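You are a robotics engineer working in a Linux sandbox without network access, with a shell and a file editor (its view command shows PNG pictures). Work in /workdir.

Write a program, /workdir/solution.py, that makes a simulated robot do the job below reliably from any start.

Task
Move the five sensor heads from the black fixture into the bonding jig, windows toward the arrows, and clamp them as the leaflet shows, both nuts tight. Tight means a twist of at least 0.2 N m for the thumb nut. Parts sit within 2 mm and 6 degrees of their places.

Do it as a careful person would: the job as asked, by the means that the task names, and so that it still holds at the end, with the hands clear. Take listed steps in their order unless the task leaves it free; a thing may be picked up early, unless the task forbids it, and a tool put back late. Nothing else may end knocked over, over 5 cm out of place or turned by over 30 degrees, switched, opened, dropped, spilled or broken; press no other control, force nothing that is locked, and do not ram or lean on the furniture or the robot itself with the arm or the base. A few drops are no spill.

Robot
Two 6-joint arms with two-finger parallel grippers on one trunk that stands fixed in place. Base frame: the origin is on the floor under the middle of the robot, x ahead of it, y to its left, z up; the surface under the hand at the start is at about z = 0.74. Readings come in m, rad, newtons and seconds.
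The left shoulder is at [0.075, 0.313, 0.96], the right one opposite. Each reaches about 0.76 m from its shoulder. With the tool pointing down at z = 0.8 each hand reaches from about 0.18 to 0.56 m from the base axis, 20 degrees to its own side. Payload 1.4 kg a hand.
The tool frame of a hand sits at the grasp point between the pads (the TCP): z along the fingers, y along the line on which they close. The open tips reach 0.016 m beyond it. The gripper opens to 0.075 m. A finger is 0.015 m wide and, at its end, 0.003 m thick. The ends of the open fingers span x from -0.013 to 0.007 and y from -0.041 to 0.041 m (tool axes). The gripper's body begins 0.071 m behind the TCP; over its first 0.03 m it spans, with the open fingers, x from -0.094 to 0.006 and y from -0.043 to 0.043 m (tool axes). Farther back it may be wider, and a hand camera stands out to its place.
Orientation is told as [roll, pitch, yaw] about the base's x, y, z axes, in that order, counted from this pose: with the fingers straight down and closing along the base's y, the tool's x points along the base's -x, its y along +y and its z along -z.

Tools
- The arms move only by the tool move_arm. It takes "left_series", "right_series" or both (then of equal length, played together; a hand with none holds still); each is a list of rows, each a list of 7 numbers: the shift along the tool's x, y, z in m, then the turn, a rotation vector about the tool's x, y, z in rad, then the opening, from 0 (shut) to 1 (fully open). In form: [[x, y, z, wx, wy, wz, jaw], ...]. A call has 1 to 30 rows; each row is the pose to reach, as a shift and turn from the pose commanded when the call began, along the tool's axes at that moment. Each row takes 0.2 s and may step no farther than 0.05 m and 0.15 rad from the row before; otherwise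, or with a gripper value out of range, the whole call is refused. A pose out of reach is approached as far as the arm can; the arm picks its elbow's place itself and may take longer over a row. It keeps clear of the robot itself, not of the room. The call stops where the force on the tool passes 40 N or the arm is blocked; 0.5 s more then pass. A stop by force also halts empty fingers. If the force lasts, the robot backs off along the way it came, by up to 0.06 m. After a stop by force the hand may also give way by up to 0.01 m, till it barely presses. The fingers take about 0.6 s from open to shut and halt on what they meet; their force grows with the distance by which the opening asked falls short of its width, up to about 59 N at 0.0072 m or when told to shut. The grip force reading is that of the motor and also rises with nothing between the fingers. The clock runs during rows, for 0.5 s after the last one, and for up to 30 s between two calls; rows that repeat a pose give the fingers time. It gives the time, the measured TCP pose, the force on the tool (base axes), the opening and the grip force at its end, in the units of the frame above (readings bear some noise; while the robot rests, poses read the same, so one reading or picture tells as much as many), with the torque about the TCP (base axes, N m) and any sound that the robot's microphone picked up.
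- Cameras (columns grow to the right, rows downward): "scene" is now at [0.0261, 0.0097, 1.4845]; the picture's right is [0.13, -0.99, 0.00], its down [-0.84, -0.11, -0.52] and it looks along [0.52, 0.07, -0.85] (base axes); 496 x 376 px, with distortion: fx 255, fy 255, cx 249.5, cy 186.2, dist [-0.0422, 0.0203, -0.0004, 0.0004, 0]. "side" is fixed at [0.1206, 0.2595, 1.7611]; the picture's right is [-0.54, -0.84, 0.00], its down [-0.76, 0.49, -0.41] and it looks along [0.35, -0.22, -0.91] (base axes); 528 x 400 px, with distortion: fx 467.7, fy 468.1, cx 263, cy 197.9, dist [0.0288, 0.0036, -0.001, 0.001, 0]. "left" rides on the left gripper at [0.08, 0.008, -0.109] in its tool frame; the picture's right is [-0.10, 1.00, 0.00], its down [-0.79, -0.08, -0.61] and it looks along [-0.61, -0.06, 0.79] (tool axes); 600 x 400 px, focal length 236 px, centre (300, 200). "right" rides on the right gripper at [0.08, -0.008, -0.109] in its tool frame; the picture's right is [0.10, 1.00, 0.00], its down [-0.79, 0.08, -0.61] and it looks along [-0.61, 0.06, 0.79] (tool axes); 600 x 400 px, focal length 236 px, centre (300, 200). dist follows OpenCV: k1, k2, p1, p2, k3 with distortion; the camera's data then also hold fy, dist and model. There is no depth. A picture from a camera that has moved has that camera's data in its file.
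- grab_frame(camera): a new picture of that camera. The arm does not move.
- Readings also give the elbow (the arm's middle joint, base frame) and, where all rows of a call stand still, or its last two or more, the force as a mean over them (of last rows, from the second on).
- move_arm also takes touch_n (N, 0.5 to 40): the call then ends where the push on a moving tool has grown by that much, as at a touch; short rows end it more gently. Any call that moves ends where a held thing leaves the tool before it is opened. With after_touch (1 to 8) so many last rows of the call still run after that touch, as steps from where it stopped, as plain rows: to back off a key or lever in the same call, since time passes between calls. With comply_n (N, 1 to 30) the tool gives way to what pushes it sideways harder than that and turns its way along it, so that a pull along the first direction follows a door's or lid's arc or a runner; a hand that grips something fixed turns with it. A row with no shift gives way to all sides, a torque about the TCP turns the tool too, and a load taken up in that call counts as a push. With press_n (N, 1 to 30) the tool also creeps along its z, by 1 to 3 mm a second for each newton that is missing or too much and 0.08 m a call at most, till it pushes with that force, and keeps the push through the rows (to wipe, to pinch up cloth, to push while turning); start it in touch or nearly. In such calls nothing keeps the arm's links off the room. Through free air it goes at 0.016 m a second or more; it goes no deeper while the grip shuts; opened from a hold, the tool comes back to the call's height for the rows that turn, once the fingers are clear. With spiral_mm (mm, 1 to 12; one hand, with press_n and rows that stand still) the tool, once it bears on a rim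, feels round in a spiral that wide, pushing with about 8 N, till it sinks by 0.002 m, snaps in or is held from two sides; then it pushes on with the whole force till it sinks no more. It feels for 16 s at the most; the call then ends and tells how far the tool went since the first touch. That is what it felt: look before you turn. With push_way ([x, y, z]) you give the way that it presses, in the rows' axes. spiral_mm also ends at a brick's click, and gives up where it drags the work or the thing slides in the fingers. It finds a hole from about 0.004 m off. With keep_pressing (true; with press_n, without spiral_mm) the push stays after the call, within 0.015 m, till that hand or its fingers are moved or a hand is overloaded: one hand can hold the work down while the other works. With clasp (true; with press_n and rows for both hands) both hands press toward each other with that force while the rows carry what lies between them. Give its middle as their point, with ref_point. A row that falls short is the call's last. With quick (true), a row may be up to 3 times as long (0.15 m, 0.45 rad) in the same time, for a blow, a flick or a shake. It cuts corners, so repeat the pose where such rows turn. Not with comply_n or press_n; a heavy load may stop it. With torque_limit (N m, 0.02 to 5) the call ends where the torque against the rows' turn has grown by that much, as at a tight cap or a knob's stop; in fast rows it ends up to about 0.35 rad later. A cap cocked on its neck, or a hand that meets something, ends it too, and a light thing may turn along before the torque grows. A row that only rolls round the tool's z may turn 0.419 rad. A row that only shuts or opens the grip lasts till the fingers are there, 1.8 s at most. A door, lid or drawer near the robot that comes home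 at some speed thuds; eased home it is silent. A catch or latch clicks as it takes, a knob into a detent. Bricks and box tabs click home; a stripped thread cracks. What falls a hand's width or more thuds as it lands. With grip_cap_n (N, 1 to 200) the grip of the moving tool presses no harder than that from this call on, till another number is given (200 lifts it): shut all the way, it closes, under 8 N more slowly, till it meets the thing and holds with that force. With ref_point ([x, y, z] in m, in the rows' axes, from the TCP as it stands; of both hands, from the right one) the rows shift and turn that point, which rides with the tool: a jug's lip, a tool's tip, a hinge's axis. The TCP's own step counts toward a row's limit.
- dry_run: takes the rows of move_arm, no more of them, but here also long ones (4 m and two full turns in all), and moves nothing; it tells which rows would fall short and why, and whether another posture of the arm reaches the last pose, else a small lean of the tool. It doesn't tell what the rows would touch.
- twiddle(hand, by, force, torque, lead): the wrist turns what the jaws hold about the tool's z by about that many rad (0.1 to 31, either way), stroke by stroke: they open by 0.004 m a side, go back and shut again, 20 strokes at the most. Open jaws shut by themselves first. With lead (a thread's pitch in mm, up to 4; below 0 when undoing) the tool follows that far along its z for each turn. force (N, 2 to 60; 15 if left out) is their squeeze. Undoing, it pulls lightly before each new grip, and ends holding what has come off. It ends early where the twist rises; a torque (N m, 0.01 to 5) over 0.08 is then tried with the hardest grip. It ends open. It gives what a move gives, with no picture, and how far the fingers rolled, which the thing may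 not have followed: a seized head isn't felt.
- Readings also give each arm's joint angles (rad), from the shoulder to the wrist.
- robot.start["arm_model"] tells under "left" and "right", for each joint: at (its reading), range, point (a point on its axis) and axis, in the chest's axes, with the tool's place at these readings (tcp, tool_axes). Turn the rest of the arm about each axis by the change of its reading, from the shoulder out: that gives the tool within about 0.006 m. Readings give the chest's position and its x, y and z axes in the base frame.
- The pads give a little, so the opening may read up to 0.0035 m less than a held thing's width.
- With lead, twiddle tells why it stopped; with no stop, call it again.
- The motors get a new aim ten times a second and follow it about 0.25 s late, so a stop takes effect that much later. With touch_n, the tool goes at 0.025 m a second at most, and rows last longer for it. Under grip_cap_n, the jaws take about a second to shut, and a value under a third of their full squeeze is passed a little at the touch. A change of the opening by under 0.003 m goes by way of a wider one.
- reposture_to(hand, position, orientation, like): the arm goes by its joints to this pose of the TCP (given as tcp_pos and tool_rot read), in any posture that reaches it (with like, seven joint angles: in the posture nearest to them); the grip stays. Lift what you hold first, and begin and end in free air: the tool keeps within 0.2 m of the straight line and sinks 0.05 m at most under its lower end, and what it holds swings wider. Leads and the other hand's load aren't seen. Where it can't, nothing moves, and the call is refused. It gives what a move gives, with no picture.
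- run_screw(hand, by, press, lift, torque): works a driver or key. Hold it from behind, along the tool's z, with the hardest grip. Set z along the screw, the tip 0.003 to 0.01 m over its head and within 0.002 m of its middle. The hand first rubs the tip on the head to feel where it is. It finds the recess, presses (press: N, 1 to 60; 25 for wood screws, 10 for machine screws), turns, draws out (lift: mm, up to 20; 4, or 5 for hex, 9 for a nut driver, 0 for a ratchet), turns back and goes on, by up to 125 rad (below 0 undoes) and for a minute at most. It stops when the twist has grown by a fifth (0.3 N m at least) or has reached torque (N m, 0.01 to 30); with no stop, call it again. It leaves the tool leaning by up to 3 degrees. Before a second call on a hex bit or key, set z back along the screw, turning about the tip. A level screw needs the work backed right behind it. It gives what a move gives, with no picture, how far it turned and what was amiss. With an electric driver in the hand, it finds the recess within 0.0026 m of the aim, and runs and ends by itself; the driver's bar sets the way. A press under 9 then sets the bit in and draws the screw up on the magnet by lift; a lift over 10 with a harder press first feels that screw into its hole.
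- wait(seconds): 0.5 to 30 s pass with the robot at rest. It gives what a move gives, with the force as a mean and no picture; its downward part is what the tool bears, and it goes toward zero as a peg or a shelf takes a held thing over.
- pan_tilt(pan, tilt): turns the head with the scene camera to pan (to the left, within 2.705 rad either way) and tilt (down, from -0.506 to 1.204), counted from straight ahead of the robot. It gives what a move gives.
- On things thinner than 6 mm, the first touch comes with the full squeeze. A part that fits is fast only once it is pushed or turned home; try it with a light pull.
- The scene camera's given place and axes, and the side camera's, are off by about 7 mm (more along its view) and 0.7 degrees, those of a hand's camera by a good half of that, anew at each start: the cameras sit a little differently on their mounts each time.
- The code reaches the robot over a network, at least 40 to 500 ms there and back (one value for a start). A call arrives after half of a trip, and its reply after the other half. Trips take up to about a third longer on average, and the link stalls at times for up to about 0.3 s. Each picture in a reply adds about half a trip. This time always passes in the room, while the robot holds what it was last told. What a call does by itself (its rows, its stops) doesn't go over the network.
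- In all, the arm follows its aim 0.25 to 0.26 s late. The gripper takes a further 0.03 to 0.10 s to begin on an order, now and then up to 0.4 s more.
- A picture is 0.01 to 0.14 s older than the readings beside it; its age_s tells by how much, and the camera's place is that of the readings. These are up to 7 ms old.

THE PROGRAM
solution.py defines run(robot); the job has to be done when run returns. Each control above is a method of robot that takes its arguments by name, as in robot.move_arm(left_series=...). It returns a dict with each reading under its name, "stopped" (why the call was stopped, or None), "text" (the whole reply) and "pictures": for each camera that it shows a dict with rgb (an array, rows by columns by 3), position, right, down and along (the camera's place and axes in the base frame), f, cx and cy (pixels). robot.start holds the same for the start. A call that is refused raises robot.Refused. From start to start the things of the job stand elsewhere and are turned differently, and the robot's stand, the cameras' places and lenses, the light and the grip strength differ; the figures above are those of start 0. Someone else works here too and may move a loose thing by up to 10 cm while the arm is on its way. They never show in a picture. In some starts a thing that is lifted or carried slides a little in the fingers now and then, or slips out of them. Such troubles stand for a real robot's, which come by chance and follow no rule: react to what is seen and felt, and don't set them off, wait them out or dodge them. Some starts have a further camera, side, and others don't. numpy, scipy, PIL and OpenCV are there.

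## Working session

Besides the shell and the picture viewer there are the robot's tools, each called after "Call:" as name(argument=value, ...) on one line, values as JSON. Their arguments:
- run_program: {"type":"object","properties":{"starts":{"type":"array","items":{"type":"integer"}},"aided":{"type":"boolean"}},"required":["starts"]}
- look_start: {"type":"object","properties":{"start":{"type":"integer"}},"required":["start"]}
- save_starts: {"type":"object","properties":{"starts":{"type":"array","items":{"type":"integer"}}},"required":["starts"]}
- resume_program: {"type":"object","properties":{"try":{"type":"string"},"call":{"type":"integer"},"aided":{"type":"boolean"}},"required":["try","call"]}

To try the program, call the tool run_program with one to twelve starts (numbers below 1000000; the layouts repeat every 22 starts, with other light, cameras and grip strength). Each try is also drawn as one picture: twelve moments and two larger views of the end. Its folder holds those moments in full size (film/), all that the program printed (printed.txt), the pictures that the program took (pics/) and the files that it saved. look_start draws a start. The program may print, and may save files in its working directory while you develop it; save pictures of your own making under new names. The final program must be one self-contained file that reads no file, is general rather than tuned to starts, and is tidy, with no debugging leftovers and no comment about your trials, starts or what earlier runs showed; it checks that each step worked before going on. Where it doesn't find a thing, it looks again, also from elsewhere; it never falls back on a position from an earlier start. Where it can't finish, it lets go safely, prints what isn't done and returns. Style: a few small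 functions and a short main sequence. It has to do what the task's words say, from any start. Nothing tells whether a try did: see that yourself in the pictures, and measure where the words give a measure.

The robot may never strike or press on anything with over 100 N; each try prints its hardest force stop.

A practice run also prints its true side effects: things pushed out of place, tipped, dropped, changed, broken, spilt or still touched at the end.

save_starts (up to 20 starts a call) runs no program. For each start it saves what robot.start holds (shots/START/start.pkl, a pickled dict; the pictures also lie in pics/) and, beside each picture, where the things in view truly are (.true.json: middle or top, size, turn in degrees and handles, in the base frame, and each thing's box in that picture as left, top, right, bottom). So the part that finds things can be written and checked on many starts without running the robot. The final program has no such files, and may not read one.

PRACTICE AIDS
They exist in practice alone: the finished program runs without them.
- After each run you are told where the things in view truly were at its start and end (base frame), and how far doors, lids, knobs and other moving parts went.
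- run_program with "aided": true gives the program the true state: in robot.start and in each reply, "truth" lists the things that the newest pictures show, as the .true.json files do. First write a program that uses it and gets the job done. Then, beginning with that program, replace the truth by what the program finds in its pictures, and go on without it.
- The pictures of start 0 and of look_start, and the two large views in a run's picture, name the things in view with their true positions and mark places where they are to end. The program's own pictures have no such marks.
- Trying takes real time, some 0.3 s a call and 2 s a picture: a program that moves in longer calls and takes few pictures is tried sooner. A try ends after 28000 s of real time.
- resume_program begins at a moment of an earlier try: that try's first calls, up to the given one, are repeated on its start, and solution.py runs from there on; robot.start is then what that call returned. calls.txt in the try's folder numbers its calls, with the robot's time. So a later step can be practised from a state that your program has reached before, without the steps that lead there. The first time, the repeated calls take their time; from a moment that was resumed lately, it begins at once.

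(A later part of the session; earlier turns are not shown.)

```bash
cd /workdir && ls && wc -l src/*.py && cat src/a_geom.py src/b_vision.py
```

```text
an.py
cal1.py
cal2.py
cal3.py
dv.py
harness.py
lib0.py
mk.py
mont.py
p1.py
p2.py
p3.py
pics
probes_p4.py
probes_p5.py
probes_p6.py
probes_p7.py
probes_p8.py
probes_setup.py
runs
shots
solution.py
src
stack.py
start0
tmp
trk.py
vis0.py
   62 src/a_geom.py
  221 src/b_vision.py
  210 src/c_arm.py
   57 src/d_cal.py
  550 total
"""Loads five sensor heads into the bonding jig and clamps them: heads, pads, bar, thumb nuts.

All places are told in the jig's frame: the origin is the middle of its plate's top, the arrows
point along -x, z is up. Poses are 4 x 4 matrices; units are m, rad, N and s.
"""
import itertools

import cv2
import numpy as np
from numpy.linalg import inv, norm
from scipy.spatial import ConvexHull
from scipy.spatial.transform import Rotation

MM, DEG = 1e-3, np.pi / 180
EX, EY, EZ = np.eye(3)
TABLE = -12 * MM


class Trouble(Exception):
    """A step did not work."""


# ---------------------------------------------------------------- geometry

def pose(shift=(0, 0, 0), turn=(0, 0, 0)):
    T = np.eye(4)
    T[:3, :3], T[:3, 3] = cv2.Rodrigues(np.array(turn, float))[0], shift
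    return T


def twist(T):
    """The shift and rotation vector of a pose."""
    return np.r_[T[:3, 3], Rotation.from_matrix(T[:3, :3]).as_rotvec()]


def apply(T, points):
    return np.asarray(points) @ T[:3, :3].T + T[:3, 3]


def carried(T):
    """Turns a small motion of a frame into that of a frame that rides on it at T."""
    R = T[:3, :3].T
    return np.block([[R, R @ np.cross(np.eye(3), T[:3, 3]).T], [0 * R, R]])


def flat(x, y, z, yaw=0.0):
    return pose((x, y, z), yaw * EZ)


def heading(T):
    return np.arctan2(T[1, 0], T[0, 0])


def downward(yaw, lean=0.0, roll=0.0):
    """A tool that points down, leant away from its camera and rolled sideways."""
    return pose(turn=yaw * EZ) @ pose(turn=roll * EX) @ pose(turn=(np.pi - lean) * EY)


def spread(shift, turn):
    """Six tolerances from mm and degrees, each given for all axes or for x, y, z."""
    return np.r_[np.ones(3) * shift * MM, np.ones(3) * turn * DEG]

def block(length, width, low, high):
    """The corners of an upright box about the z axis."""
    return np.array(list(itertools.product((-length / 2, length / 2), (-width / 2, width / 2), (low, high))))


def solid(points):
    """The bounding planes of the convex body around some points."""
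    return np.unique(ConvexHull(points).equations.round(7), axis=0)


def outside(planes, points):
    return (points @ planes[:, :3].T + planes[:, 3]).max(-1)


def hidden(planes, eye, points, margin):
    """Which points a body, grown by margin, hides from the eye."""
    a = planes[:, :3] @ eye + planes[:, 3] - margin
    b = points @ planes[:, :3].T + planes[:, 3] - margin
    t = a / np.where(a == b, 1e-12, a - b)
    return np.where(a >= b, t, 0).max(1).clip(0) < np.where(a < b, t, 1).min(1).clip(None, 1)


# ---------------------------------------------------------------- what the things look like

BLUER, GREENER, BRIGHTER, ANY = np.array([-1., 0, 1]), np.array([-.5, 1, -.5]), np.ones(3) / 3, np.zeros(3)
EDGE, OUTLINE, CREASE = (0, 1, 1), (0, 1, 0), (0, 0, 1)


def line(a, b, faces, tint, shown, step):
    """Samples along an edge (in mm): place, direction, the normals of its two faces, the change of
    colour on its way out, and whether it shows when none, one or both of the faces do."""
    a, b = np.array(a, float), np.array(b, float)
    n = max(1, int(norm(b - a) / step))
    return [np.r_[(a + (b - a) * (k + .5) / n) * MM, (b - a) / norm(b - a), *faces, tint, shown] for k in range(n)]


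def prism(corners, top, bottom=None, tint=ANY, shown=EDGE, step=2.0):
    """The edges of an upright prism on a counter-clockwise polygon; without bottom, of its top alone."""
    ring = np.array(corners, float)
    sides = np.roll(ring, -1, 0) - ring
    normals = np.c_[sides[:, 1], -sides[:, 0], 0 * ring[:, 0]] / norm(sides, axis=1)[:, None]
    rows = []
    for a, b, n, before in zip(ring, ring + sides, normals, np.roll(normals, 1, 0)):
        rows += line([*a, top], [*b, top], (EZ, n), tint, shown, step)
        if bottom is not None:
            rows += line([*a, bottom], [*b, bottom], (-EZ, n), tint, shown, step)
            rows += line([*a, bottom], [*a, top], (before, n), tint, OUTLINE, step)
    return rows


def oblong(length, width, x=0.0, y=0.0):
    return [(x + i * length / 2, y + j * width / 2) for i, j in ((-1, -1), (1, -1), (1, 1), (-1, 1))]


def circle(radius, x=0.0, y=0.0, n=24):
    a = np.arange(n) * 2 * np.pi / n
    return np.c_[x + radius * np.cos(a), y + radius * np.sin(a)]


POCKETS = np.arange(-2, 3) * 36.0
STUDS = np.array([-108.0, 108.0])


def jig_edges():
    rows = prism(oblong(95, 269), -.6, tint=BLUER, shown=OUTLINE, step=6)
    rows += prism(oblong(35.7, 183.6), 3.5, step=6) + prism(oblong(8, 110, -40.85), 0, step=7)
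    for y in POCKETS:
        rows += prism([(-31.7, y), (-21.4, y - 5.7), (-21.4, y + 5.7)], 0, tint=-BLUER, step=3)
        for rim in oblong(27.2, 19.3, 0, y), oblong(23.2, 15.2, 0, y)[::-1]:
            rows += prism(rim, 5.85, tint=-BRIGHTER, shown=CREASE, step=6)
    for y in STUDS:
        rows += prism(circle(5.9, 0, y), 21.6, shown=CREASE) + prism(circle(2.07, 0, y, 8), 43, shown=OUTLINE)
        rows += [row for row in prism(circle(2.97, 0, y), 40, 26) if row[5] > .9]
    for x, y in oblong(75.9, 250):
        rows += prism(circle(1.85, x, y, 8), 4, tint=BRIGHTER)
    return np.array(rows)


def shaped(corners, top, bottom, tint, step=1.5):
    """The edges of a prism whose outline shows a change of tint and whose creases show any change."""
    return prism(corners, top, bottom, tint, OUTLINE, step) + prism(corners, top, None, ANY, CREASE, step)


class Kind:
    """A sort of thing: its size in mm, its edges, the turns that leave it alike, how high it is gripped."""

    def __init__(self, name, size, edges, turns, grip_height=3):
        self.name, self.size, self.edges = name, np.array(size) * MM, np.array(edges)
        self.turns, self.grip_height = np.arange(turns) * 2 * np.pi / turns, grip_height * MM
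        self.corners = block(*self.size[:2], 0, self.size[2])


JIG_EDGES = jig_edges()
JIG_BLOCKS = [block(96, 270, -12, 0) * MM, block(36, 184, 0, 4) * MM,
              *((block(w, w, 0, top) + (0, y, 0)) * MM for y in STUDS for w, top in ((12, 22), (6, 43)))]
FIXTURE_EDGES = np.array(prism(oblong(70, 200), 22, tint=BLUER, shown=OUTLINE, step=3) +
                         prism(oblong(70, 200), 22, -12, BLUER, OUTLINE, 9))
FIXTURE_BLOCKS = [block(70, 200, -12, 22) * MM, block(40, 230, -12, 0) * MM]
HEAD = Kind("sensor head", (21, 13, 10), prism(oblong(21, 13), 10, step=1.5) +
            prism(oblong(8.2, 8.0, -3.9), 10, tint=BRIGHTER, step=1.3), 1, 4.2)
PAD = Kind("pressure pad", (26, 18, 11), shaped(oblong(26, 18), 11, 0, BLUER), 2)
BAR = Kind("clamp bar", (240, 18, 11), shaped(oblong(240, 18), 11, 0, -GREENER, 3) +
           [row for x in STUDS for row in prism(circle(3.4, x, 0, 16), 11, tint=BRIGHTER)], 2)
NUT = Kind("thumb nut", (24.4, 24.4, 14), shaped(circle(12.2, n=40), 14, 4, BLUER) +
           prism(circle(3.2, n=12), 14, tint=BRIGHTER), 24, 4)


# ---------------------------------------------------------------- pictures

class Picture:
    """A camera's picture, with the camera's pose and the bodies that stand in its view."""

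    def __init__(self, data, camera, screens=()):
        self.rgb = data["rgb"].astype(np.float32)
        self.camera, self.screens = camera, list(screens)
        self.focal = np.array([data["f"], data.get("fy", data["f"])])
        self.centre = np.array([data["cx"], data["cy"]])
        self.lens = data.get("dist", np.zeros(5))

    def project(self, points):
        """The pixels of points, and which of them lie in the picture."""
        c = apply(inv(self.camera), points)
        x, y = np.moveaxis(c[..., :2] / np.maximum(c[..., 2:], 1e-3), -1, 0).clip(-2, 2)
        k1, k2, p1, p2, k3 = self.lens
        r = x * x + y * y
        g = 1 + r * (k1 + r * (k2 + r * k3))
        px = np.stack([x * g + 2 * p1 * x * y + p2 * (r + 2 * x * x),
                       y * g + 2 * p2 * x * y + p1 * (r + 2 * y * y)], -1) * self.focal + self.centre
        return px, (px > 3).all(-1) & (px < np.array(self.rgb.shape[1::-1]) - 4).all(-1)

    def ground(self, px, height):
        """The point at some height that a pixel shows."""
        ray = self.camera[:3, :3] @ np.r_[(px - self.centre) / self.focal, 1]
        return self.camera[:3, 3] + ray * (height - self.camera[2, 3]) / min(ray[2], -1e-3)

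    def colours(self, px):
        px = px.astype(np.float32)
        return cv2.remap(self.rgb, px[..., 0], px[..., 1], cv2.INTER_CUBIC).clip(0, 255)

    def showing(self, edges, T, margin):
        """The edge samples of a thing at T that the camera can see."""
        eye, points = self.camera[:3, 3], apply(T, edges[:, :3])
        back = apply(inv(T), eye) - edges[:, :3]
        faces = ((back * edges[:, 6:9]).sum(1) > 0).astype(int) + ((back * edges[:, 9:12]).sum(1) > 0)
        keep = (edges[np.arange(len(edges)), 15 + faces] > 0) & self.project(points)[1]
        for planes in self.screens:
            keep &= ~hidden(planes, eye, points, margin)
        return edges[keep]

    def normals(self, edges, T):
        """The pixels of edge samples, and the way out across the edge at each."""
        px, ahead, out = (self.project(apply(T, edges[:, :3] + 1e-4 * d))[0]
                          for d in (0, edges[:, 3:6], edges[:, 6:9] + edges[:, 9:12]))
        normal = (ahead - px)[:, ::-1] * (1, -1) / (norm(ahead - px, axis=1)[:, None] + 1e-12)
        return px, normal * np.where((normal * (out - px)).sum(1) < 0, -1, 1)[:, None]

    def find_edges(self, edges, T, reach):
        """For each sample: its normal in the picture, the nearest fitting edge along it, and if there is one."""
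        px, normal = self.normals(edges, T)
        along, s = normal[:, ::-1] * (1, -1), np.arange(-reach - 1, reach + 1.1, .5)
        grid = px[:, None] + s[:, None] * normal[:, None]
        profile = np.mean([self.colours(grid + k * along[:, None]) for k in (-1, 0, 1)], 0)
        rise = norm(profile[:, 2:] - profile[:, :-2], axis=2)
        shade = np.log(profile + 12)
        tinted = ((shade[:, 2:] - shade[:, :-2]) * edges[:, None, 12:15]).sum(2) > .025
        tinted |= ~edges[:, 12:15].any(1)[:, None]
        a, b, c = rise[:, :-2], rise[:, 1:-1], rise[:, 2:]
        score = np.sqrt(b) * ((b >= a) & (b > c) & (b > 6) & tinted[:, 1:-1]) * np.exp(-(s[2:-2] / reach) ** 2)
        offset = s[2:-2] + .25 * (a - c) / np.minimum(a - 2 * b + c, -1e-6)
        found = px + offset[np.arange(len(px)), score.argmax(1)][:, None] * normal
        return normal, found, score.max(1) > 0

    def fit(self, edges, guess, doubt, reaches=(6, 3, 2, 1.5), about=np.eye(4), margin=MM):
        """The pose at which a thing's edges match the picture, and which samples do. The guess is
        good to within doubt, which is told for a frame that rides on the thing at about."""
        T, trust = guess, carried(about).T @ np.diag(doubt ** -2) @ carried(about)
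        for reach in reaches:
            seen = self.showing(edges, T, margin)
            if len(seen) < 10:
                return guess, np.zeros(1, bool)
            normal, found, good = self.find_edges(seen, T, reach)
            if reach > 4:
                good &= seen[:, 12:15].any(1) & (seen[:, 16] > 0)
            for _ in range(4):
                miss = ((self.project(apply(T, seen[:, :3]))[0] - found) * normal).sum(1)
                M = inv(self.camera) @ T
                c = apply(M, seen[:, :3])
                g = np.c_[normal, -(normal * c[:, :2]).sum(1) / c[:, 2]] @ M[:3, :3] * self.focal[0] / c[:, 2:]
                J, scale = np.c_[g, np.cross(seen[:, :3], g)], reach / 3
                w = good / (scale * (1 + (miss / scale) ** 2)) ** 2
                step = np.linalg.solve(J.T @ (J * w[:, None]) + trust, J.T @ (w * miss) + trust @ twist(inv(guess) @ T))
                T = T @ pose(-step[:3], -step[3:])
        return T, good & (np.abs(miss) < .7)


    def search(self, edges, guesses, span):
        """Slides each guess over the picture, up to span m, to where its edges meet the strongest ones."""
        shade = cv2.GaussianBlur(np.sqrt(self.rgb), (0, 0), .7)
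        dx, dy = (cv2.Sobel(shade, cv2.CV_32F, *order) / 8 for order in ((1, 0), (0, 1)))
        r = 1 + int(span * self.focal[0] / norm(guesses[0][:3, 3] - self.camera[:3, 3]))
        maps, found = {}, []
        for T in guesses:
            seen = self.showing(edges, T, 0)
            if len(seen) < 10:
                continue
            px, normal = self.normals(seen, T)
            score = np.zeros((2 * r + 1, 2 * r + 1), np.float32)
            for (u, v), k, tint in zip(px.round().astype(int), np.arctan2(*normal.T[::-1]) * 8 / np.pi, seen[:, 12:15]):
                key = (round(k) % 16, *tint)
                if key not in maps:
                    a = key[0] * np.pi / 8
                    across, along = dx * np.cos(a) + dy * np.sin(a), dy * np.cos(a) - dx * np.sin(a)
                    rise = norm(across, axis=2) * (across @ tint >= 0) - norm(along, axis=2)
                    maps[key] = np.pad(cv2.dilate(rise.clip(0, .5).astype(np.float32), None), r)
                score += maps[key][v:v + 2 * r + 1, u:u + 2 * r + 1]
            score = cv2.GaussianBlur(score, (0, 0), .8)
            shift = np.array(np.unravel_index(score.argmax(), score.shape))[::-1] - r
            middle = apply(T, seen[:, :3]).mean(0)
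            moved = self.ground(self.project(middle)[0] + shift, middle[2]) - middle
            found.append((score.max() / len(seen), pose(moved) @ T))
        return [T for _, T in sorted(found, key=lambda item: -item[0])]
```

```bash
cd /workdir && cat src/c_arm.py src/d_cal.py
```

```text
# ---------------------------------------------------------------- the arms

LINKS = [(0, 0, 0), (.02, 0, 0), (0, 0, .264), (-.06, 0, .245), (0, 0, .074), (0, 0, 0)]
AXES = np.array([EZ, EY, EY, EY, EX, EZ])
REACH = np.array([.044, 0, .16635])
LOWEST, HIGHEST = np.array([-2, -1.5, .36, -1.52, -1.5, -2.04]), np.array([2, 2, 3, 1.52, 1.5, 2.04])
BIAS = np.array([0, -6, -5, 0, -2, 0]) * 1e-3
FRICTION = np.array([8, 28, 16, 17, 14, 16]) * 1e-3
STICTION = np.array([15, 44, 25, 24, 22, 23]) * 1e-3
FINE = np.array([1.5, 1.5, 1.5, .9, .9, 2]) * 1e-3
PLAY = np.array([2.6, .5, .7, .3, 1.6, 1.3]) * 1e-3
ERRORS = np.r_[[.01, .01, .01, .06, .05, .03], [.03] * 6, spread(1, .7), spread(np.array([15, 15, 3]), np.array([.3, .3, 1.5]))]


def forward(q):
    """The tool's pose at joint angles q, and how it moves (in its own axes) with each joint."""
    T, joints = np.eye(4), []
    for link, axis, angle in zip(LINKS, AXES, q):
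        T = T @ pose(link, axis * angle)
        joints.append(np.r_[T[:3, 3], T[:3, :3] @ axis])
    T = T @ pose(REACH)
    places, axes = np.hsplit(np.array(joints), 2)
    return T, np.hstack([np.cross(axes, T[:3, 3] - places) @ T[:3, :3], axes @ T[:3, :3]]).T


def backward(T):
    """The joint angles of a tool pose, elbow up; out of reach, the arm is stretched toward it."""
    x, y, z = T[:3, 3] - T[:3, :3] @ REACH
    yaw = np.arctan2(y, x)
    M = flat(0, 0, 0, -yaw) @ T
    pitch = np.arctan2(M[0, 2], M[2, 2]) % (2 * np.pi)
    out, up = np.hypot(x, y) - .02 - .074 * np.sin(pitch), z - .074 * np.cos(pitch)
    upper, fore = .264, np.hypot(.06, .245)
    bend = np.arccos(np.clip((out ** 2 + up ** 2 - upper ** 2 - fore ** 2) / (2 * upper * fore), -1, 1))
    shoulder = np.arctan2(out, up) - np.arctan2(fore * np.sin(bend), upper + fore * np.cos(bend))
    elbow = bend + np.arctan2(.06, .245)
    return np.array([yaw, shoulder, elbow, pitch - shoulder - elbow, -np.arcsin(M[1, 2]), np.arctan2(M[1, 0], M[1, 1])])


def levers(q):
    """How far the weight of the hand hangs out from each joint."""
    T, J = forward(q)
    return -(T[:3, :3] @ (carried(pose((-.03, 0, -.1))) @ J)[:3])[2]


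TIP = np.array([7, 0, 15.5]) * MM
FINGER = np.array([(x, y, z) for z, back, thick in ((16, -4, 3), (0, -20, 7), (-22, -45, 15), (-60, -94, 26))
                   for x in (back, 7) for y in (0, thick)]) * MM
PALM = np.array(list(itertools.product((-94, 7), (-50, 50), (-62, -130)))) * MM


def tap(step):
    """How far beyond its friction a joint is tapped to move it by step."""
    return step + np.sqrt(step * .006)


def camera_pose(data):
    axes = Rotation.from_matrix(np.array([data["right"], data["down"], data["along"]]).T)
    return pose(data["position"], axes.as_rotvec())


def fingers(gap):
    return [(FINGER + (0, gap / 2, 0)) * (1, side, 1) for side in (-1, 1)]


class Arm:
    """An arm with its hand camera. It learns from pictures of the jig where its tool truly is."""

    def __init__(self, robot, side):
        self.robot, self.side, self.sign = robot, side, 1 if side == "left" else -1
        self.base = pose((.06, .3 * self.sign, .96))
        self.root, self.errors, self.fix, self.views = self.base, np.zeros(len(ERRORS)), np.eye(4), []
        self.jaw, self.command, self.stiction = 1.0, None, np.outer((1, 1), STICTION)
        self.read(robot.start)
        self.mount = inv(self.base @ forward(self.q)[0]) @ camera_pose(robot.start["pictures"][side])

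    def read(self, reply):
        """Takes over a reply's readings; the tool's pose adds digits to the joint angles."""
        a = np.array(reply[self.side + "_joint angles"])
        q = np.array([-self.sign * a[0], a[1], a[3], a[4], -self.sign * (a[5] - np.pi / 2), -self.sign * a[6]])
        turn = Rotation.from_euler("xyz", reply[self.side + "_tool_rot"]).as_rotvec()
        T, J = forward(q)
        miss = twist(inv(self.base @ T) @ pose(reply[self.side + "_tcp_pos"], turn) @ downward(0))
        w = np.array([5, 5, 5, 1, 1, 1.])
        self.q = q + np.linalg.lstsq(np.vstack([J * w[:, None], np.eye(6)]), np.r_[w * miss, np.zeros(6)])[0]
        push = 0 if self.command is None else self.command - self.q - BIAS
        self.link = self.q - PLAY * np.clip(push / FRICTION, -1, 1)
        self.gap, self.stopped = reply[self.side + "_finger_gap"], reply["stopped"]

    # where the tool is

    def model(self, link):
        """The tool's true pose, and how it changes with the joints and with the arm's errors."""
        offset, sag, hand, stand = self.errors.reshape(4, 6)
        lever, X = levers(link), pose(hand[:3], hand[3:])
        T, J = forward(link + offset + sag * lever)
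        J = carried(X) @ J
        return self.root @ pose(stand[:3], stand[3:]) @ T @ X, J, np.hstack([J, J * lever, np.eye(6), carried(T @ X)])

    def learn(self, tool):
        """Fits the arm's errors to one more pose at which the tool was seen."""
        if all(np.abs(self.link - link).max() > .05 for link, _ in self.views):
            self.views.append((self.link, tool))
            w = 1 / spread(.7, .2)
            for _ in range(2):
                A, b = [np.diag(1 / ERRORS)], [-self.errors / ERRORS]
                for link, seen in self.views:
                    T, _, change = self.model(link)
                    A.append(change * w[:, None])
                    b.append(twist(inv(T) @ seen) * w)
                self.errors += np.linalg.lstsq(np.vstack(A), np.concatenate(b))[0]

    @property
    def tool(self):
        return self.fix @ self.model(self.link)[0]

    def joints(self, T):
        """The joint angles that put the tool at T."""
        offset, sag, hand, stand = self.errors.reshape(4, 6)
        q = backward(inv(self.fix @ self.root @ pose(stand[:3], stand[3:])) @ T @ inv(pose(hand[:3], hand[3:])))
        return q - offset - sag * levers(q)

    def room(self, T):
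        """How far the joints are from their limits with the tool at T."""
        q = self.joints(T)
        return np.minimum(q - LOWEST, HIGHEST - q).min()

    def grab(self):
        return self.robot.grab_frame(camera=self.side)["pictures"][self.side]

    def picture(self, data, bodies=()):
        hand = [solid(apply(self.tool, points)) for points in (*fingers(self.gap), PALM)]
        return Picture(data, self.tool @ self.mount, [*hand, *bodies])

    # moving

    def send(self, commands, jaw=None, hold=2, **options):
        """Commands the joints through a series of angles."""
        self.jaw = self.jaw if jaw is None else float(np.clip(jaw / .075, 0, 1))
        series = [self.command]
        for q in np.clip(commands, LOWEST, HIGHEST):
            step = twist(inv(forward(series[-1])[0]) @ forward(q)[0])
            series += list(np.linspace(series[-1], q, 2 + int(max(norm(step[:3]) / .046, norm(step[3:]) / .14)))[1:])
        series = series[1:] + series[-1:] * hold
        for part in np.array_split(series, 1 + len(series) // 22):
            origin = inv(forward(self.command)[0])
            rows = [[*twist(origin @ forward(q)[0]).tolist(), self.jaw] for q in part]
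            self.command = part[-1]
            self.read(self.robot.move_arm(**{self.side + "_series": rows}, **options))

    def follow(self, path, **options):
        """Takes the joints through a series of angles, leading each by its friction."""
        way = np.clip(np.diff([self.q, *path], axis=0) / .002, -1, 1)
        self.send(path + BIAS + way * FRICTION, **options)

    def line(self, start, end, step):
        """Joint angles that take the tool straight from start to end."""
        a, b = self.joints(start), self.joints(end)
        n = 1 + int(max(norm(end[:3, 3] - start[:3, 3]) / step, np.abs(b - a).max() / (3 * step)))
        path = []
        for t in np.arange(1, n + 1) / n:
            T = self.fix @ self.model(a + t * (b - a))[0]
            T[:3, 3] = start[:3, 3] + t * (end[:3, 3] - start[:3, 3])
            path.append(self.joints(T))
        return path

    def slide(self, T, step=.01, **options):
        self.follow(self.line(self.tool, T, step), **options)

    def travel(self, T, height=.085, **options):
        """Goes to T by way of a height that clears all on the table."""
        stops = [self.tool, *(pose((0, 0, max(0, height - X[2, 3]))) @ X for X in (self.tool, T)), T]
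        path = [q for a, b, step in zip(stops, stops[1:], (.025, .04, .015)) for q in self.line(a, b, step)]
        self.follow(path, hold=3, **options)

    def repost(self, T):
        """Goes to a pose of the readings by the joints, which also settles what is commanded."""
        self.command = q = backward(inv(self.base) @ T)
        like = [-self.sign * q[0], q[1], 0, q[2], q[3], np.pi / 2 - self.sign * q[4], -self.sign * q[5]]
        turn = Rotation.from_matrix((T @ inv(downward(0)))[:3, :3]).as_euler("xyz")
        self.read(self.robot.reposture_to(hand=self.side, position=T[:3, 3].tolist(), orientation=turn.tolist(),
                                          like=list(map(float, like))))

    def parking(self):
        return pose((.19, .55 * self.sign, .96)) @ downward(self.sign * 1.0)

    def correction(self, goal, tolerance, about=np.eye(4), slack=0.0):
        """The joint steps that bring the tool to goal, by the wrist alone where that will do, and how many
        tolerances it is off now. These are for a frame that rides on the tool; the shoulder may be off by slack."""
        miss = carried(about) @ twist(inv(self.tool) @ goal)
        J = carried(about) @ self.model(self.link)[1]
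        W = inv(np.linalg.cholesky(np.diag(tolerance ** 2) + np.outer(J[:, 1], J[:, 1]) * slack ** 2))
        miss, J = W @ miss, W @ J
        for moved in (0, 0, 0, 1, 1, 1), (0, 1, 0, 1, 1, 1), (1, 1, 1, 1, 1, 1):
            step = np.linalg.solve((J * moved).T @ (J * moved) + np.eye(6) / .3 ** 2, (J * moved).T @ miss)
            if norm(miss - J @ step) < .75:
                break
        return step, norm(miss)

    def nudge(self, step, taps=2):
        """Moves some joints by a small step, in short taps that just break their friction."""
        goal = self.link + step
        for least in (FINE, *[2 * FINE] * (taps - 1)):
            before = self.link
            way = np.sign(goal - before) * (np.abs(goal - before) > least) * (np.abs(step) > FINE)
            if not way.any():
                break
            miss, side = (goal - before) * way, ((way > 0).astype(int), np.arange(6))
            self.send(before + BIAS + way * np.array([self.stiction[side] + tap(miss), miss]), hold=0)
            self.stiction[side] += np.clip(tap(miss) - tap((way * (self.link - before)).clip(0)), -.006, .006) / 2
# ---------------------------------------------------------------- calibration

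def viewpoint(arm, target, turn=0.0, lean=.2, distance=.2, above=.12):
    """A tool pose from which the camera sees target beside the fingers, turned from straight out."""
    x, y = np.asarray(target[:2]) - arm.root[:2, 3]
    for turn, lean, distance in np.linspace((turn, lean, distance), (turn / 3, .8, distance + .08), 12):
        T = downward(np.arctan2(y, x) + turn, lean)
        T[:3, 3] = target - apply(T @ arm.mount, np.array([0, -above - .12, 1]) * distance)
        if arm.room(T) > .12:
            break
    return T


def find_fingertips(arm, shots):
    """Corrects the camera's place on the hand by where the open fingers end in its pictures."""
    grey = np.max([shot["rgb"][140:230, 190:410] for shot in shots], axis=(0, 3)).astype(float)
    tips = []
    for k, half in enumerate(np.hsplit(cv2.resize(grey, None, fx=4, fy=4, interpolation=cv2.INTER_CUBIC), 2)):
        level = .45 * np.percentile(half[:60], 25) + .55 * np.percentile(half[-60:], 10)
        labels = cv2.connectedComponents((half < level).astype(np.uint8))[1]
        v, u = np.nonzero(labels == np.bincount(labels[-1])[1:].argmax() + 1)
        tips.append(((u[v < v.min() + 8].mean() + .5) / 4 + 189.5 + 110 * k, v.min() / 4 + 139.5))
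    rays = np.c_[(np.array(tips) - (shots[0]["cx"], shots[0]["cy"])) / shots[0]["f"], (1, 1)] @ arm.mount[:3, :3].T
    depths = np.linalg.lstsq((rays * [[-1], [1]]).T, (arm.gap + 3.3 * MM) * EY)[0]
    arm.mount[:3, 3] = TIP - depths @ rays / 2


def calibrate(arm):
    """Looks at the jig from several sides, to learn where the fingers and the camera truly are."""
    tour = []
    for turn, lean, distance in ((-.4, .3, .26), (-.9, .2, .2), (-.4, .6, .2), (0, .15, .19), (.5, .5, .21), (1.1, .3, .2)):
        arm.travel(viewpoint(arm, np.zeros(3), -arm.sign * turn, lean, distance), jaw=.075)
        tour.append((arm.link, arm.grab()))
    find_fingertips(arm, [shot for _, shot in tour])
    for arm.link, shot in tour:
        picture, fits = arm.picture(shot), []
        for a, b in itertools.product(range(-2, 3) if len(arm.views) < 2 else (-.5, 0, .5), repeat=2):
            guess = picture.camera @ pose(turn=(a * .05, b * .05, 0)) @ inv(picture.camera)
            fits.append(picture.fit(JIG_EDGES, guess, spread(20, 6), (12, 12, 8, 4, 2, 1.5)))
        jig, matched = max(fits, key=lambda fit: fit[1].sum())
        if matched.mean() > .65:
            arm.learn(inv(jig) @ arm.tool)
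    if len(arm.views) < 4:
        raise Trouble(f"the {arm.side} camera does not find the jig")


def look(arm, bodies=()):
    """A picture by the hand's camera; where it shows the jig, that tells where the tool is."""
    arm.fix, shot = np.eye(4), arm.grab()
    jig, matched = arm.picture(shot, bodies).fit(JIG_EDGES, np.eye(4), spread(1.5, .5), about=arm.tool)
    if matched.mean() > .6 and matched.sum() > 60:
        tool = inv(jig) @ arm.tool
        if matched.sum() > 200:
            arm.learn(tool)
        arm.fix = tool @ inv(arm.tool)
    return arm.picture(shot, bodies)
```

```bash
cd /workdir && cat mk.py harness.py probes_setup.py probes_p7.py dv.py; cat tmp/r11.py tmp/r13.py
```

```text
import sys,glob
body=''.join(open(f).read().rstrip('\n')+'\n\n\n' for f in sorted(glob.glob('/workdir/src/*.py'))).rstrip('\n')+'\n'
for f in sys.argv[1:]: body+='\n\n'+open(f).read()
open('/workdir/solution.py','w').write(body); compile(body,'s','exec'); print(len(body.splitlines()),'lines')

# ======== development harness
import pickle, time as _time
np.set_printoptions(precision=2, suppress=True, linewidth=200)
LOG=[]
def note(tag,**k): LOG.append(dict(tag=tag,n=Spy.n,**k))
def tw(T): return twist(T)/spread(1,1)
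class Spy:
    n=0
    def __init__(s,r): s.r=r; s.start=r.start; s.Refused=r.Refused; s.last=r.start; s.truth=r.start.get('truth'); LOG.append(dict(tag='start',n=0,r=r.start))
    def __getattr__(s,name):
        def f(**k):
            r=getattr(s.r,name)(**k); Spy.n+=1
            if 'time' in r: s.last=r
            if r.get('truth'): s.truth=r['truth']
            LOG.append(dict(tag='call',n=Spy.n,name=name,args=k,r={a:b for a,b in r.items()}))
            if r.get('stopped'): print('STOP',Spy.n,name,r['stopped'])
            return r
        return f
_run=run
def run(robot):
    try: _run(Spy(robot))
    finally: pickle.dump(LOG,open('log.pkl','wb'))
def setup(robot,sides=('right','left')):
    H=np.array([t['centre'] for t in robot.start['truth'] if t['name']=='sensor head'])
    jig=flat(np.median(H[:,0])-.02,H[:,1].max()-.363,.752)
    arms=[Arm(robot,s) for s in('left','right')]
    for a in arms: a.repost(a.parking()); a.root=inv(jig)@a.base
    for a in arms[::-1]:
        if a.side in sides:
            calibrate(a); print(a.side,len(a.views),a.mount[:3,3]*1000)
            if a.side=='right': a.travel(inv(jig)@a.parking())
    return jig,arms
def grip_at(yaw,lean,roll=0.,low=3*MM):
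    G=downward(yaw,lean,roll); G[:3,3]=-apply(G,np.array([3,0,13])*MM); G[2,3]+=low-apply(G,np.array([7,0,16])*MM)[2]; return G
def run(robot):
    jig,(L,R)=setup(robot)
    T0={}
    for t in robot.start['truth']:
        T0.setdefault(t['name'],[]).append(inv(jig)@flat(*t['centre'][:2],t['centre'][2]-t['size'][2]/2,t['yaw']*DEG))
    def views(a,P,tag,lst):
        for yaw,lean,up,jaw in lst:
            T=flat(*P[:3,3])@pose((0,0,up))@grip_at(yaw,lean)
            if a.room(T)<.03: print('no room',tag,yaw,lean); continue
            a.travel(T,height=.07,jaw=jaw); p=look(a); note('view',what=tag,side=a.side,cam=p.camera,tool=a.tool,gap=a.gap,P=P)
    def grab(a,P,yaw,lean,w,tag):
        T=flat(*P[:3,3])@grip_at(yaw,lean)
        a.travel(pose((0,0,.012))@T,height=.07,jaw=w+.016); look(a)
        a.nudge(a.joints(T)-a.link,4); p=look(a); note('view',what=tag+' at',side=a.side,cam=p.camera,tool=a.tool,gap=a.gap,P=P)
        print(tag,'off',tw(inv(a.tool)@T))
        a.send([a.command],jaw=w-.004,hold=4); print('gap',a.gap,robot.last[a.side+'_finger_force'])
        p=look(a); note('view',what=tag+' shut',side=a.side,cam=p.camera,tool=a.tool,gap=a.gap,P=P)
        a.slide(pose((0,0,.03))@a.tool); p=look(a); note('view',what=tag+' up',side=a.side,cam=p.camera,tool=a.tool,gap=a.gap,P=P)
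        return T
    def show(a,b,tag):
        X=inv(jig)@pose((.36,0,.97))@downward(-a.sign*1.2,1.3); print('room',a.room(X))
        a.travel(X,height=.15)
        for yaw,lean,d in((a.sign*1.3,.9,.11),(a.sign*1.3,1.25,.1)):
            T=downward(yaw,lean); T[:3,3]=apply(a.tool,np.array([3,0,13])*MM)-apply(T@b.mount,np.array([0,-.55,1])*d)
            cloud=lambda Y: np.vstack([apply(Y,p) for p in (*fingers(.03),PALM)])
            print('room',b.room(T),'clear',min(outside(solid(apply(a.tool,p)),cloud(T)).min() for p in (*fingers(.03),PALM)))
            b.travel(pose(-T[:3,2]*.06)@T,height=.17,jaw=.03); b.slide(T); b.grab(); note('under',what=tag,side=b.side)
        b.slide(pose(-T[:3,2]*.08)@T); b.travel(inv(jig)@b.parking(),height=.17)
    def drop(a,T,w):
        a.travel(pose((0,0,.004))@T); a.nudge(a.joints(T)-a.link,3); a.send([a.command],jaw=w+.012,hold=4); a.slide(pose((0,0,.04))@a.tool)
    head=min(T0['sensor head'],key=lambda T:T[1,3])
    views(L,head,'head',[(-1.57,.1,.05,.075),(-1.57,.3,.012,.075),(0,.3,.02,.075),(.8,.3,.02,.075)])
    T=grab(L,head,-np.pi/2,.3,.013,'head'); drop(L,T,.013)
    bar=T0['clamp bar'][0]; end=bar@pose((.108*np.sign(bar[1,0])*-1,0,0))
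    views(L,end,'bar',[(-.3,.7,.04,.075)])
    L.travel(inv(jig)@L.parking())
    pad=min(T0['pressure pad'],key=lambda T:norm(T[:2,3]-(-.12,-.1))); yaw=(heading(pad)-.4+np.pi/2)%np.pi-np.pi/2+.4
    views(R,pad,'pad',[(.5,.1,.05,.075),(.5,.5,.015,.075)])
    T=grab(R,pad,yaw,.35,.018,'pad'); show(R,L,'pad'); drop(R,T,.018)
    nut=min(T0['thumb nut'],key=lambda T:norm(T[:2,3]-(-.12,-.1)))
    views(R,nut,'nut',[(.5,.1,.05,.075),(.5,.6,.015,.075)])
    T=grab(R,nut,.5,.3,.025,'nut'); show(R,L,'nut'); drop(R,T,.025)
import sys,pickle,time,glob,os; sys.path.insert(0,'/workdir')
from mont import mont
for f in sorted(glob.glob('/workdir/src/*.py')): exec(compile(open(f).read(),f,'exec'))
np.set_printoptions(precision=2,suppress=True,linewidth=200)
def camT(pic):
    R=np.array([pic['right'],pic['down'],pic['along']]).T
    u,_,v=np.linalg.svd(R); T=np.eye(4); T[:3,:3]=u@v; T[:3,3]=pic['position']; return T
def tw(T): return twist(T)/spread(1,1)
def overlay(pic,items,s=3,box=None,margin=MM,gamma=1):
    im=cv2.resize((255*(pic.rgb[...,::-1]/255)**gamma).astype(np.uint8),None,fx=s,fy=s,interpolation=cv2.INTER_CUBIC)
    allp=[]
    for (E,T),col in zip(items,itertools.cycle([(0,0,255),(0,255,0),(255,0,255),(0,255,255)])):
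        X=pic.showing(E,T,margin)[:,:3] if E.shape[1]>3 else E
        if len(X)==0: continue
        px=pic.project(apply(T,X))[0]; allp.append(px)
        for p in (px+.5)*s-.5:
            if np.abs(p).max()<9000: cv2.circle(im,(int(p[0]*16),int(p[1]*16)),14,col,-1,cv2.LINE_AA,4)
    if box:
        c=(allp[-1].min(0)+allp[-1].max(0))/2*s if allp else np.array([300,200])*s
        im=cv2.getRectSubPix(im,(box[0]*s,box[1]*s),(float(round(c[0]))+.5,float(round(c[1]))+.5))
    return im
def label(im,t): cv2.putText(im,t,(5,18),0,.55,(0,0,255),2); return im

def load(run):
    LOG=pickle.load(open(f'/workdir/runs/{run}/log.pkl','rb')); last={}
    for l in LOG:
        if l['tag']=='call' and l['name']=='grab_frame': last=l['r']['pictures'][l['args']['camera']]
        elif l['tag']!='call': l['shot']=last
    return LOG
def crop(rgb,c,w,h,s,gamma=1):
    im=cv2.getRectSubPix(np.ascontiguousarray(rgb[...,::-1]).astype(np.uint8),(w,h),(float(round(c[0]))-.5,float(round(c[1]))-.5))
    return (255*(cv2.resize(im,None,fx=s,fy=s,interpolation=cv2.INTER_CUBIC)/255.)**gamma).astype(np.uint8)
exec(open('dv.py').read())
D=pickle.load(open('tmp/D.pkl','rb'))
def topview(p,z,x=(-.32,.36),y=(-.7,.62),res=.002):
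    X,Y=np.meshgrid(np.arange(*x,res),np.arange(*y,res),indexing='ij'); P=np.stack([X,Y,X*0+z],-1)
    px,ok=p.project(P); return P,np.log(p.colours(px)+12),ok
st={}; ims=[]
for s,d in D.items():
    p=Picture(d['scene'],inv(d['jig'])@camera_pose(d['scene']))
    best=max((p.fit(JIG_EDGES,flat(a,b,0),spread(np.array([20,20,3]),np.array([.3,.3,3])),(5,5,3,2,1.5)) for a in(-.012,0,.012) for b in(-.012,0,.012)),key=lambda f:f[1].sum())
    p.camera=inv(best[0])@p.camera; d['cam']=p.camera
    P,L,ok=topview(p,TABLE+.008); tab=np.median(L[(np.abs(P[...,0])<.2)&(np.abs(P[...,1])<.4)],0); L=L-tab
    F=np.stack([-L@BLUER,L@GREENER,L@BRIGHTER],-1)
    for t in d['truth']:
        if t['name'] in('leaflet',): continue
        c=apply(inv(d['jig']),t['centre']); c[2]+=t['size'][2]/2*.6
        l=np.log(p.colours(p.project(c[None,None]+np.array([[(a,b,0) for a in(-.003,0,.003) for b in(-.003,0,.003)]]))[0])+12)[0].mean(0)-tab
        st.setdefault(t['name'],[]).append([-l@BLUER,l@GREENER,l@BRIGHTER])
    for n,c in(('plate',(.033,.02,0)),('nest',(0,.018,.004)),('fixture',(.043,.28,.02)),('tablefar',(.2,.5,TABLE)),('tablenear',(-.2,-.1,TABLE)),('tablenear2',(-.25,.4,TABLE))):
        l=np.log(p.colours(p.project(np.array(c)[None,None])[0])+12)[0,0]-tab; st.setdefault(n,[]).append([-l@BLUER,l@GREENER,l@BRIGHTER])
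    print(s,tw(best[0]).round(1),best[1].mean().round(2),(tab@BLUER).round(2),end=' | ')
    if s in(23,25,27,31): ims+=[(np.exp(L+tab)-12).clip(0,255).astype(np.uint8)[::-1,::-1,::-1],(128+F*(70,250,90)).clip(0,255).astype(np.uint8)[::-1,::-1,::-1]]
print()
for k,v in st.items(): v=np.array(v); print(k,'min',v.min(0),'med',np.median(v,0),'max',v.max(0),'g/w',np.percentile(v[:,1]/v[:,0],(0,5,50,95,100)))
mont(ims,'tmp/a.png',2,1.15); pickle.dump(D,open('tmp/D.pkl','wb'))
exec(open('dv.py').read())
D=pickle.load(open('tmp/D.pkl','rb')); K={k.name:k for k in(HEAD,PAD,NUT,BAR)}; rng=np.random.default_rng(0); R={}; bad=[]
for s,d in D.items():
    if s==37: continue
    for v in d['views']:
        k=K[v['what']]; P=v['P']; hand=[solid(apply(v['tool'],pts)) for pts in (*fingers(v['gap']),PALM)]
        p=Picture(v['shot'],v['cam'],hand); t0=time.time()
        c=P[:3,3]+np.r_[rng.uniform(-.007,.007,2),0]
        yaws=[heading(P)+a*DEG+rng.uniform(-.03,.03) for a in(-4,-2,0,2,4)] if k is BAR else [0] if k is NUT else np.arange(0,360/len(k.turns),12)*DEG+rng.uniform(0,.2)
        fits=[p.fit(k.edges,T,spread(np.array([5,5,.3]),np.array([.5,.5,10])),(3,2,1.5,1.5)) for T in p.search(k.edges,[flat(*c,y) for y in yaws],.016)[:5]]
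        if not fits: print(s,k.name,'none'); continue
        fits.sort(key=lambda f:-f[1].mean()); T,m=fits[0]
        e=tw(inv(flat(*P[:3,3]))@T); e[5]=((heading(T)-heading(P)+np.pi/len(k.turns))%(2*np.pi/len(k.turns))-np.pi/len(k.turns))/DEG
        second=max([f[1].mean() for f in fits if np.cos(heading(f[0])-heading(T))<.9]+[0])
        T2,m2=p.fit(k.edges,T,spread(8,np.array([.5,.5,10])),(2,1.5,1.5))
        R.setdefault(k.name,[]).append([*e[[0,1,5]],m.mean(),second,(T2[2,3]-P[2,3])*1000,v['fixed'],time.time()-t0])
        if norm(e[:2])>3.5 or m.mean()<.65 or (abs(e[5])>3 and k is not NUT): print(s,k.name,e.round(1),m.mean().round(2),v['fixed']); bad.append(label(overlay(p,[(k.edges,T)],3,(100,80)),f'{s}'))
for n,r in R.items():
    r=np.array(r)
    for f in(0,1):
        x=r[r[:,6]==f]
        if len(x): print(n,f,len(x),'mean',x.mean(0).round(2),'sd',x.std(0).round(2)[:6],'minshare',x[:,3].min().round(2),'margin',(x[:,3]-x[:,4]).min().round(2))
if bad: mont(bad[:20],'tmp/a.png',5)
```

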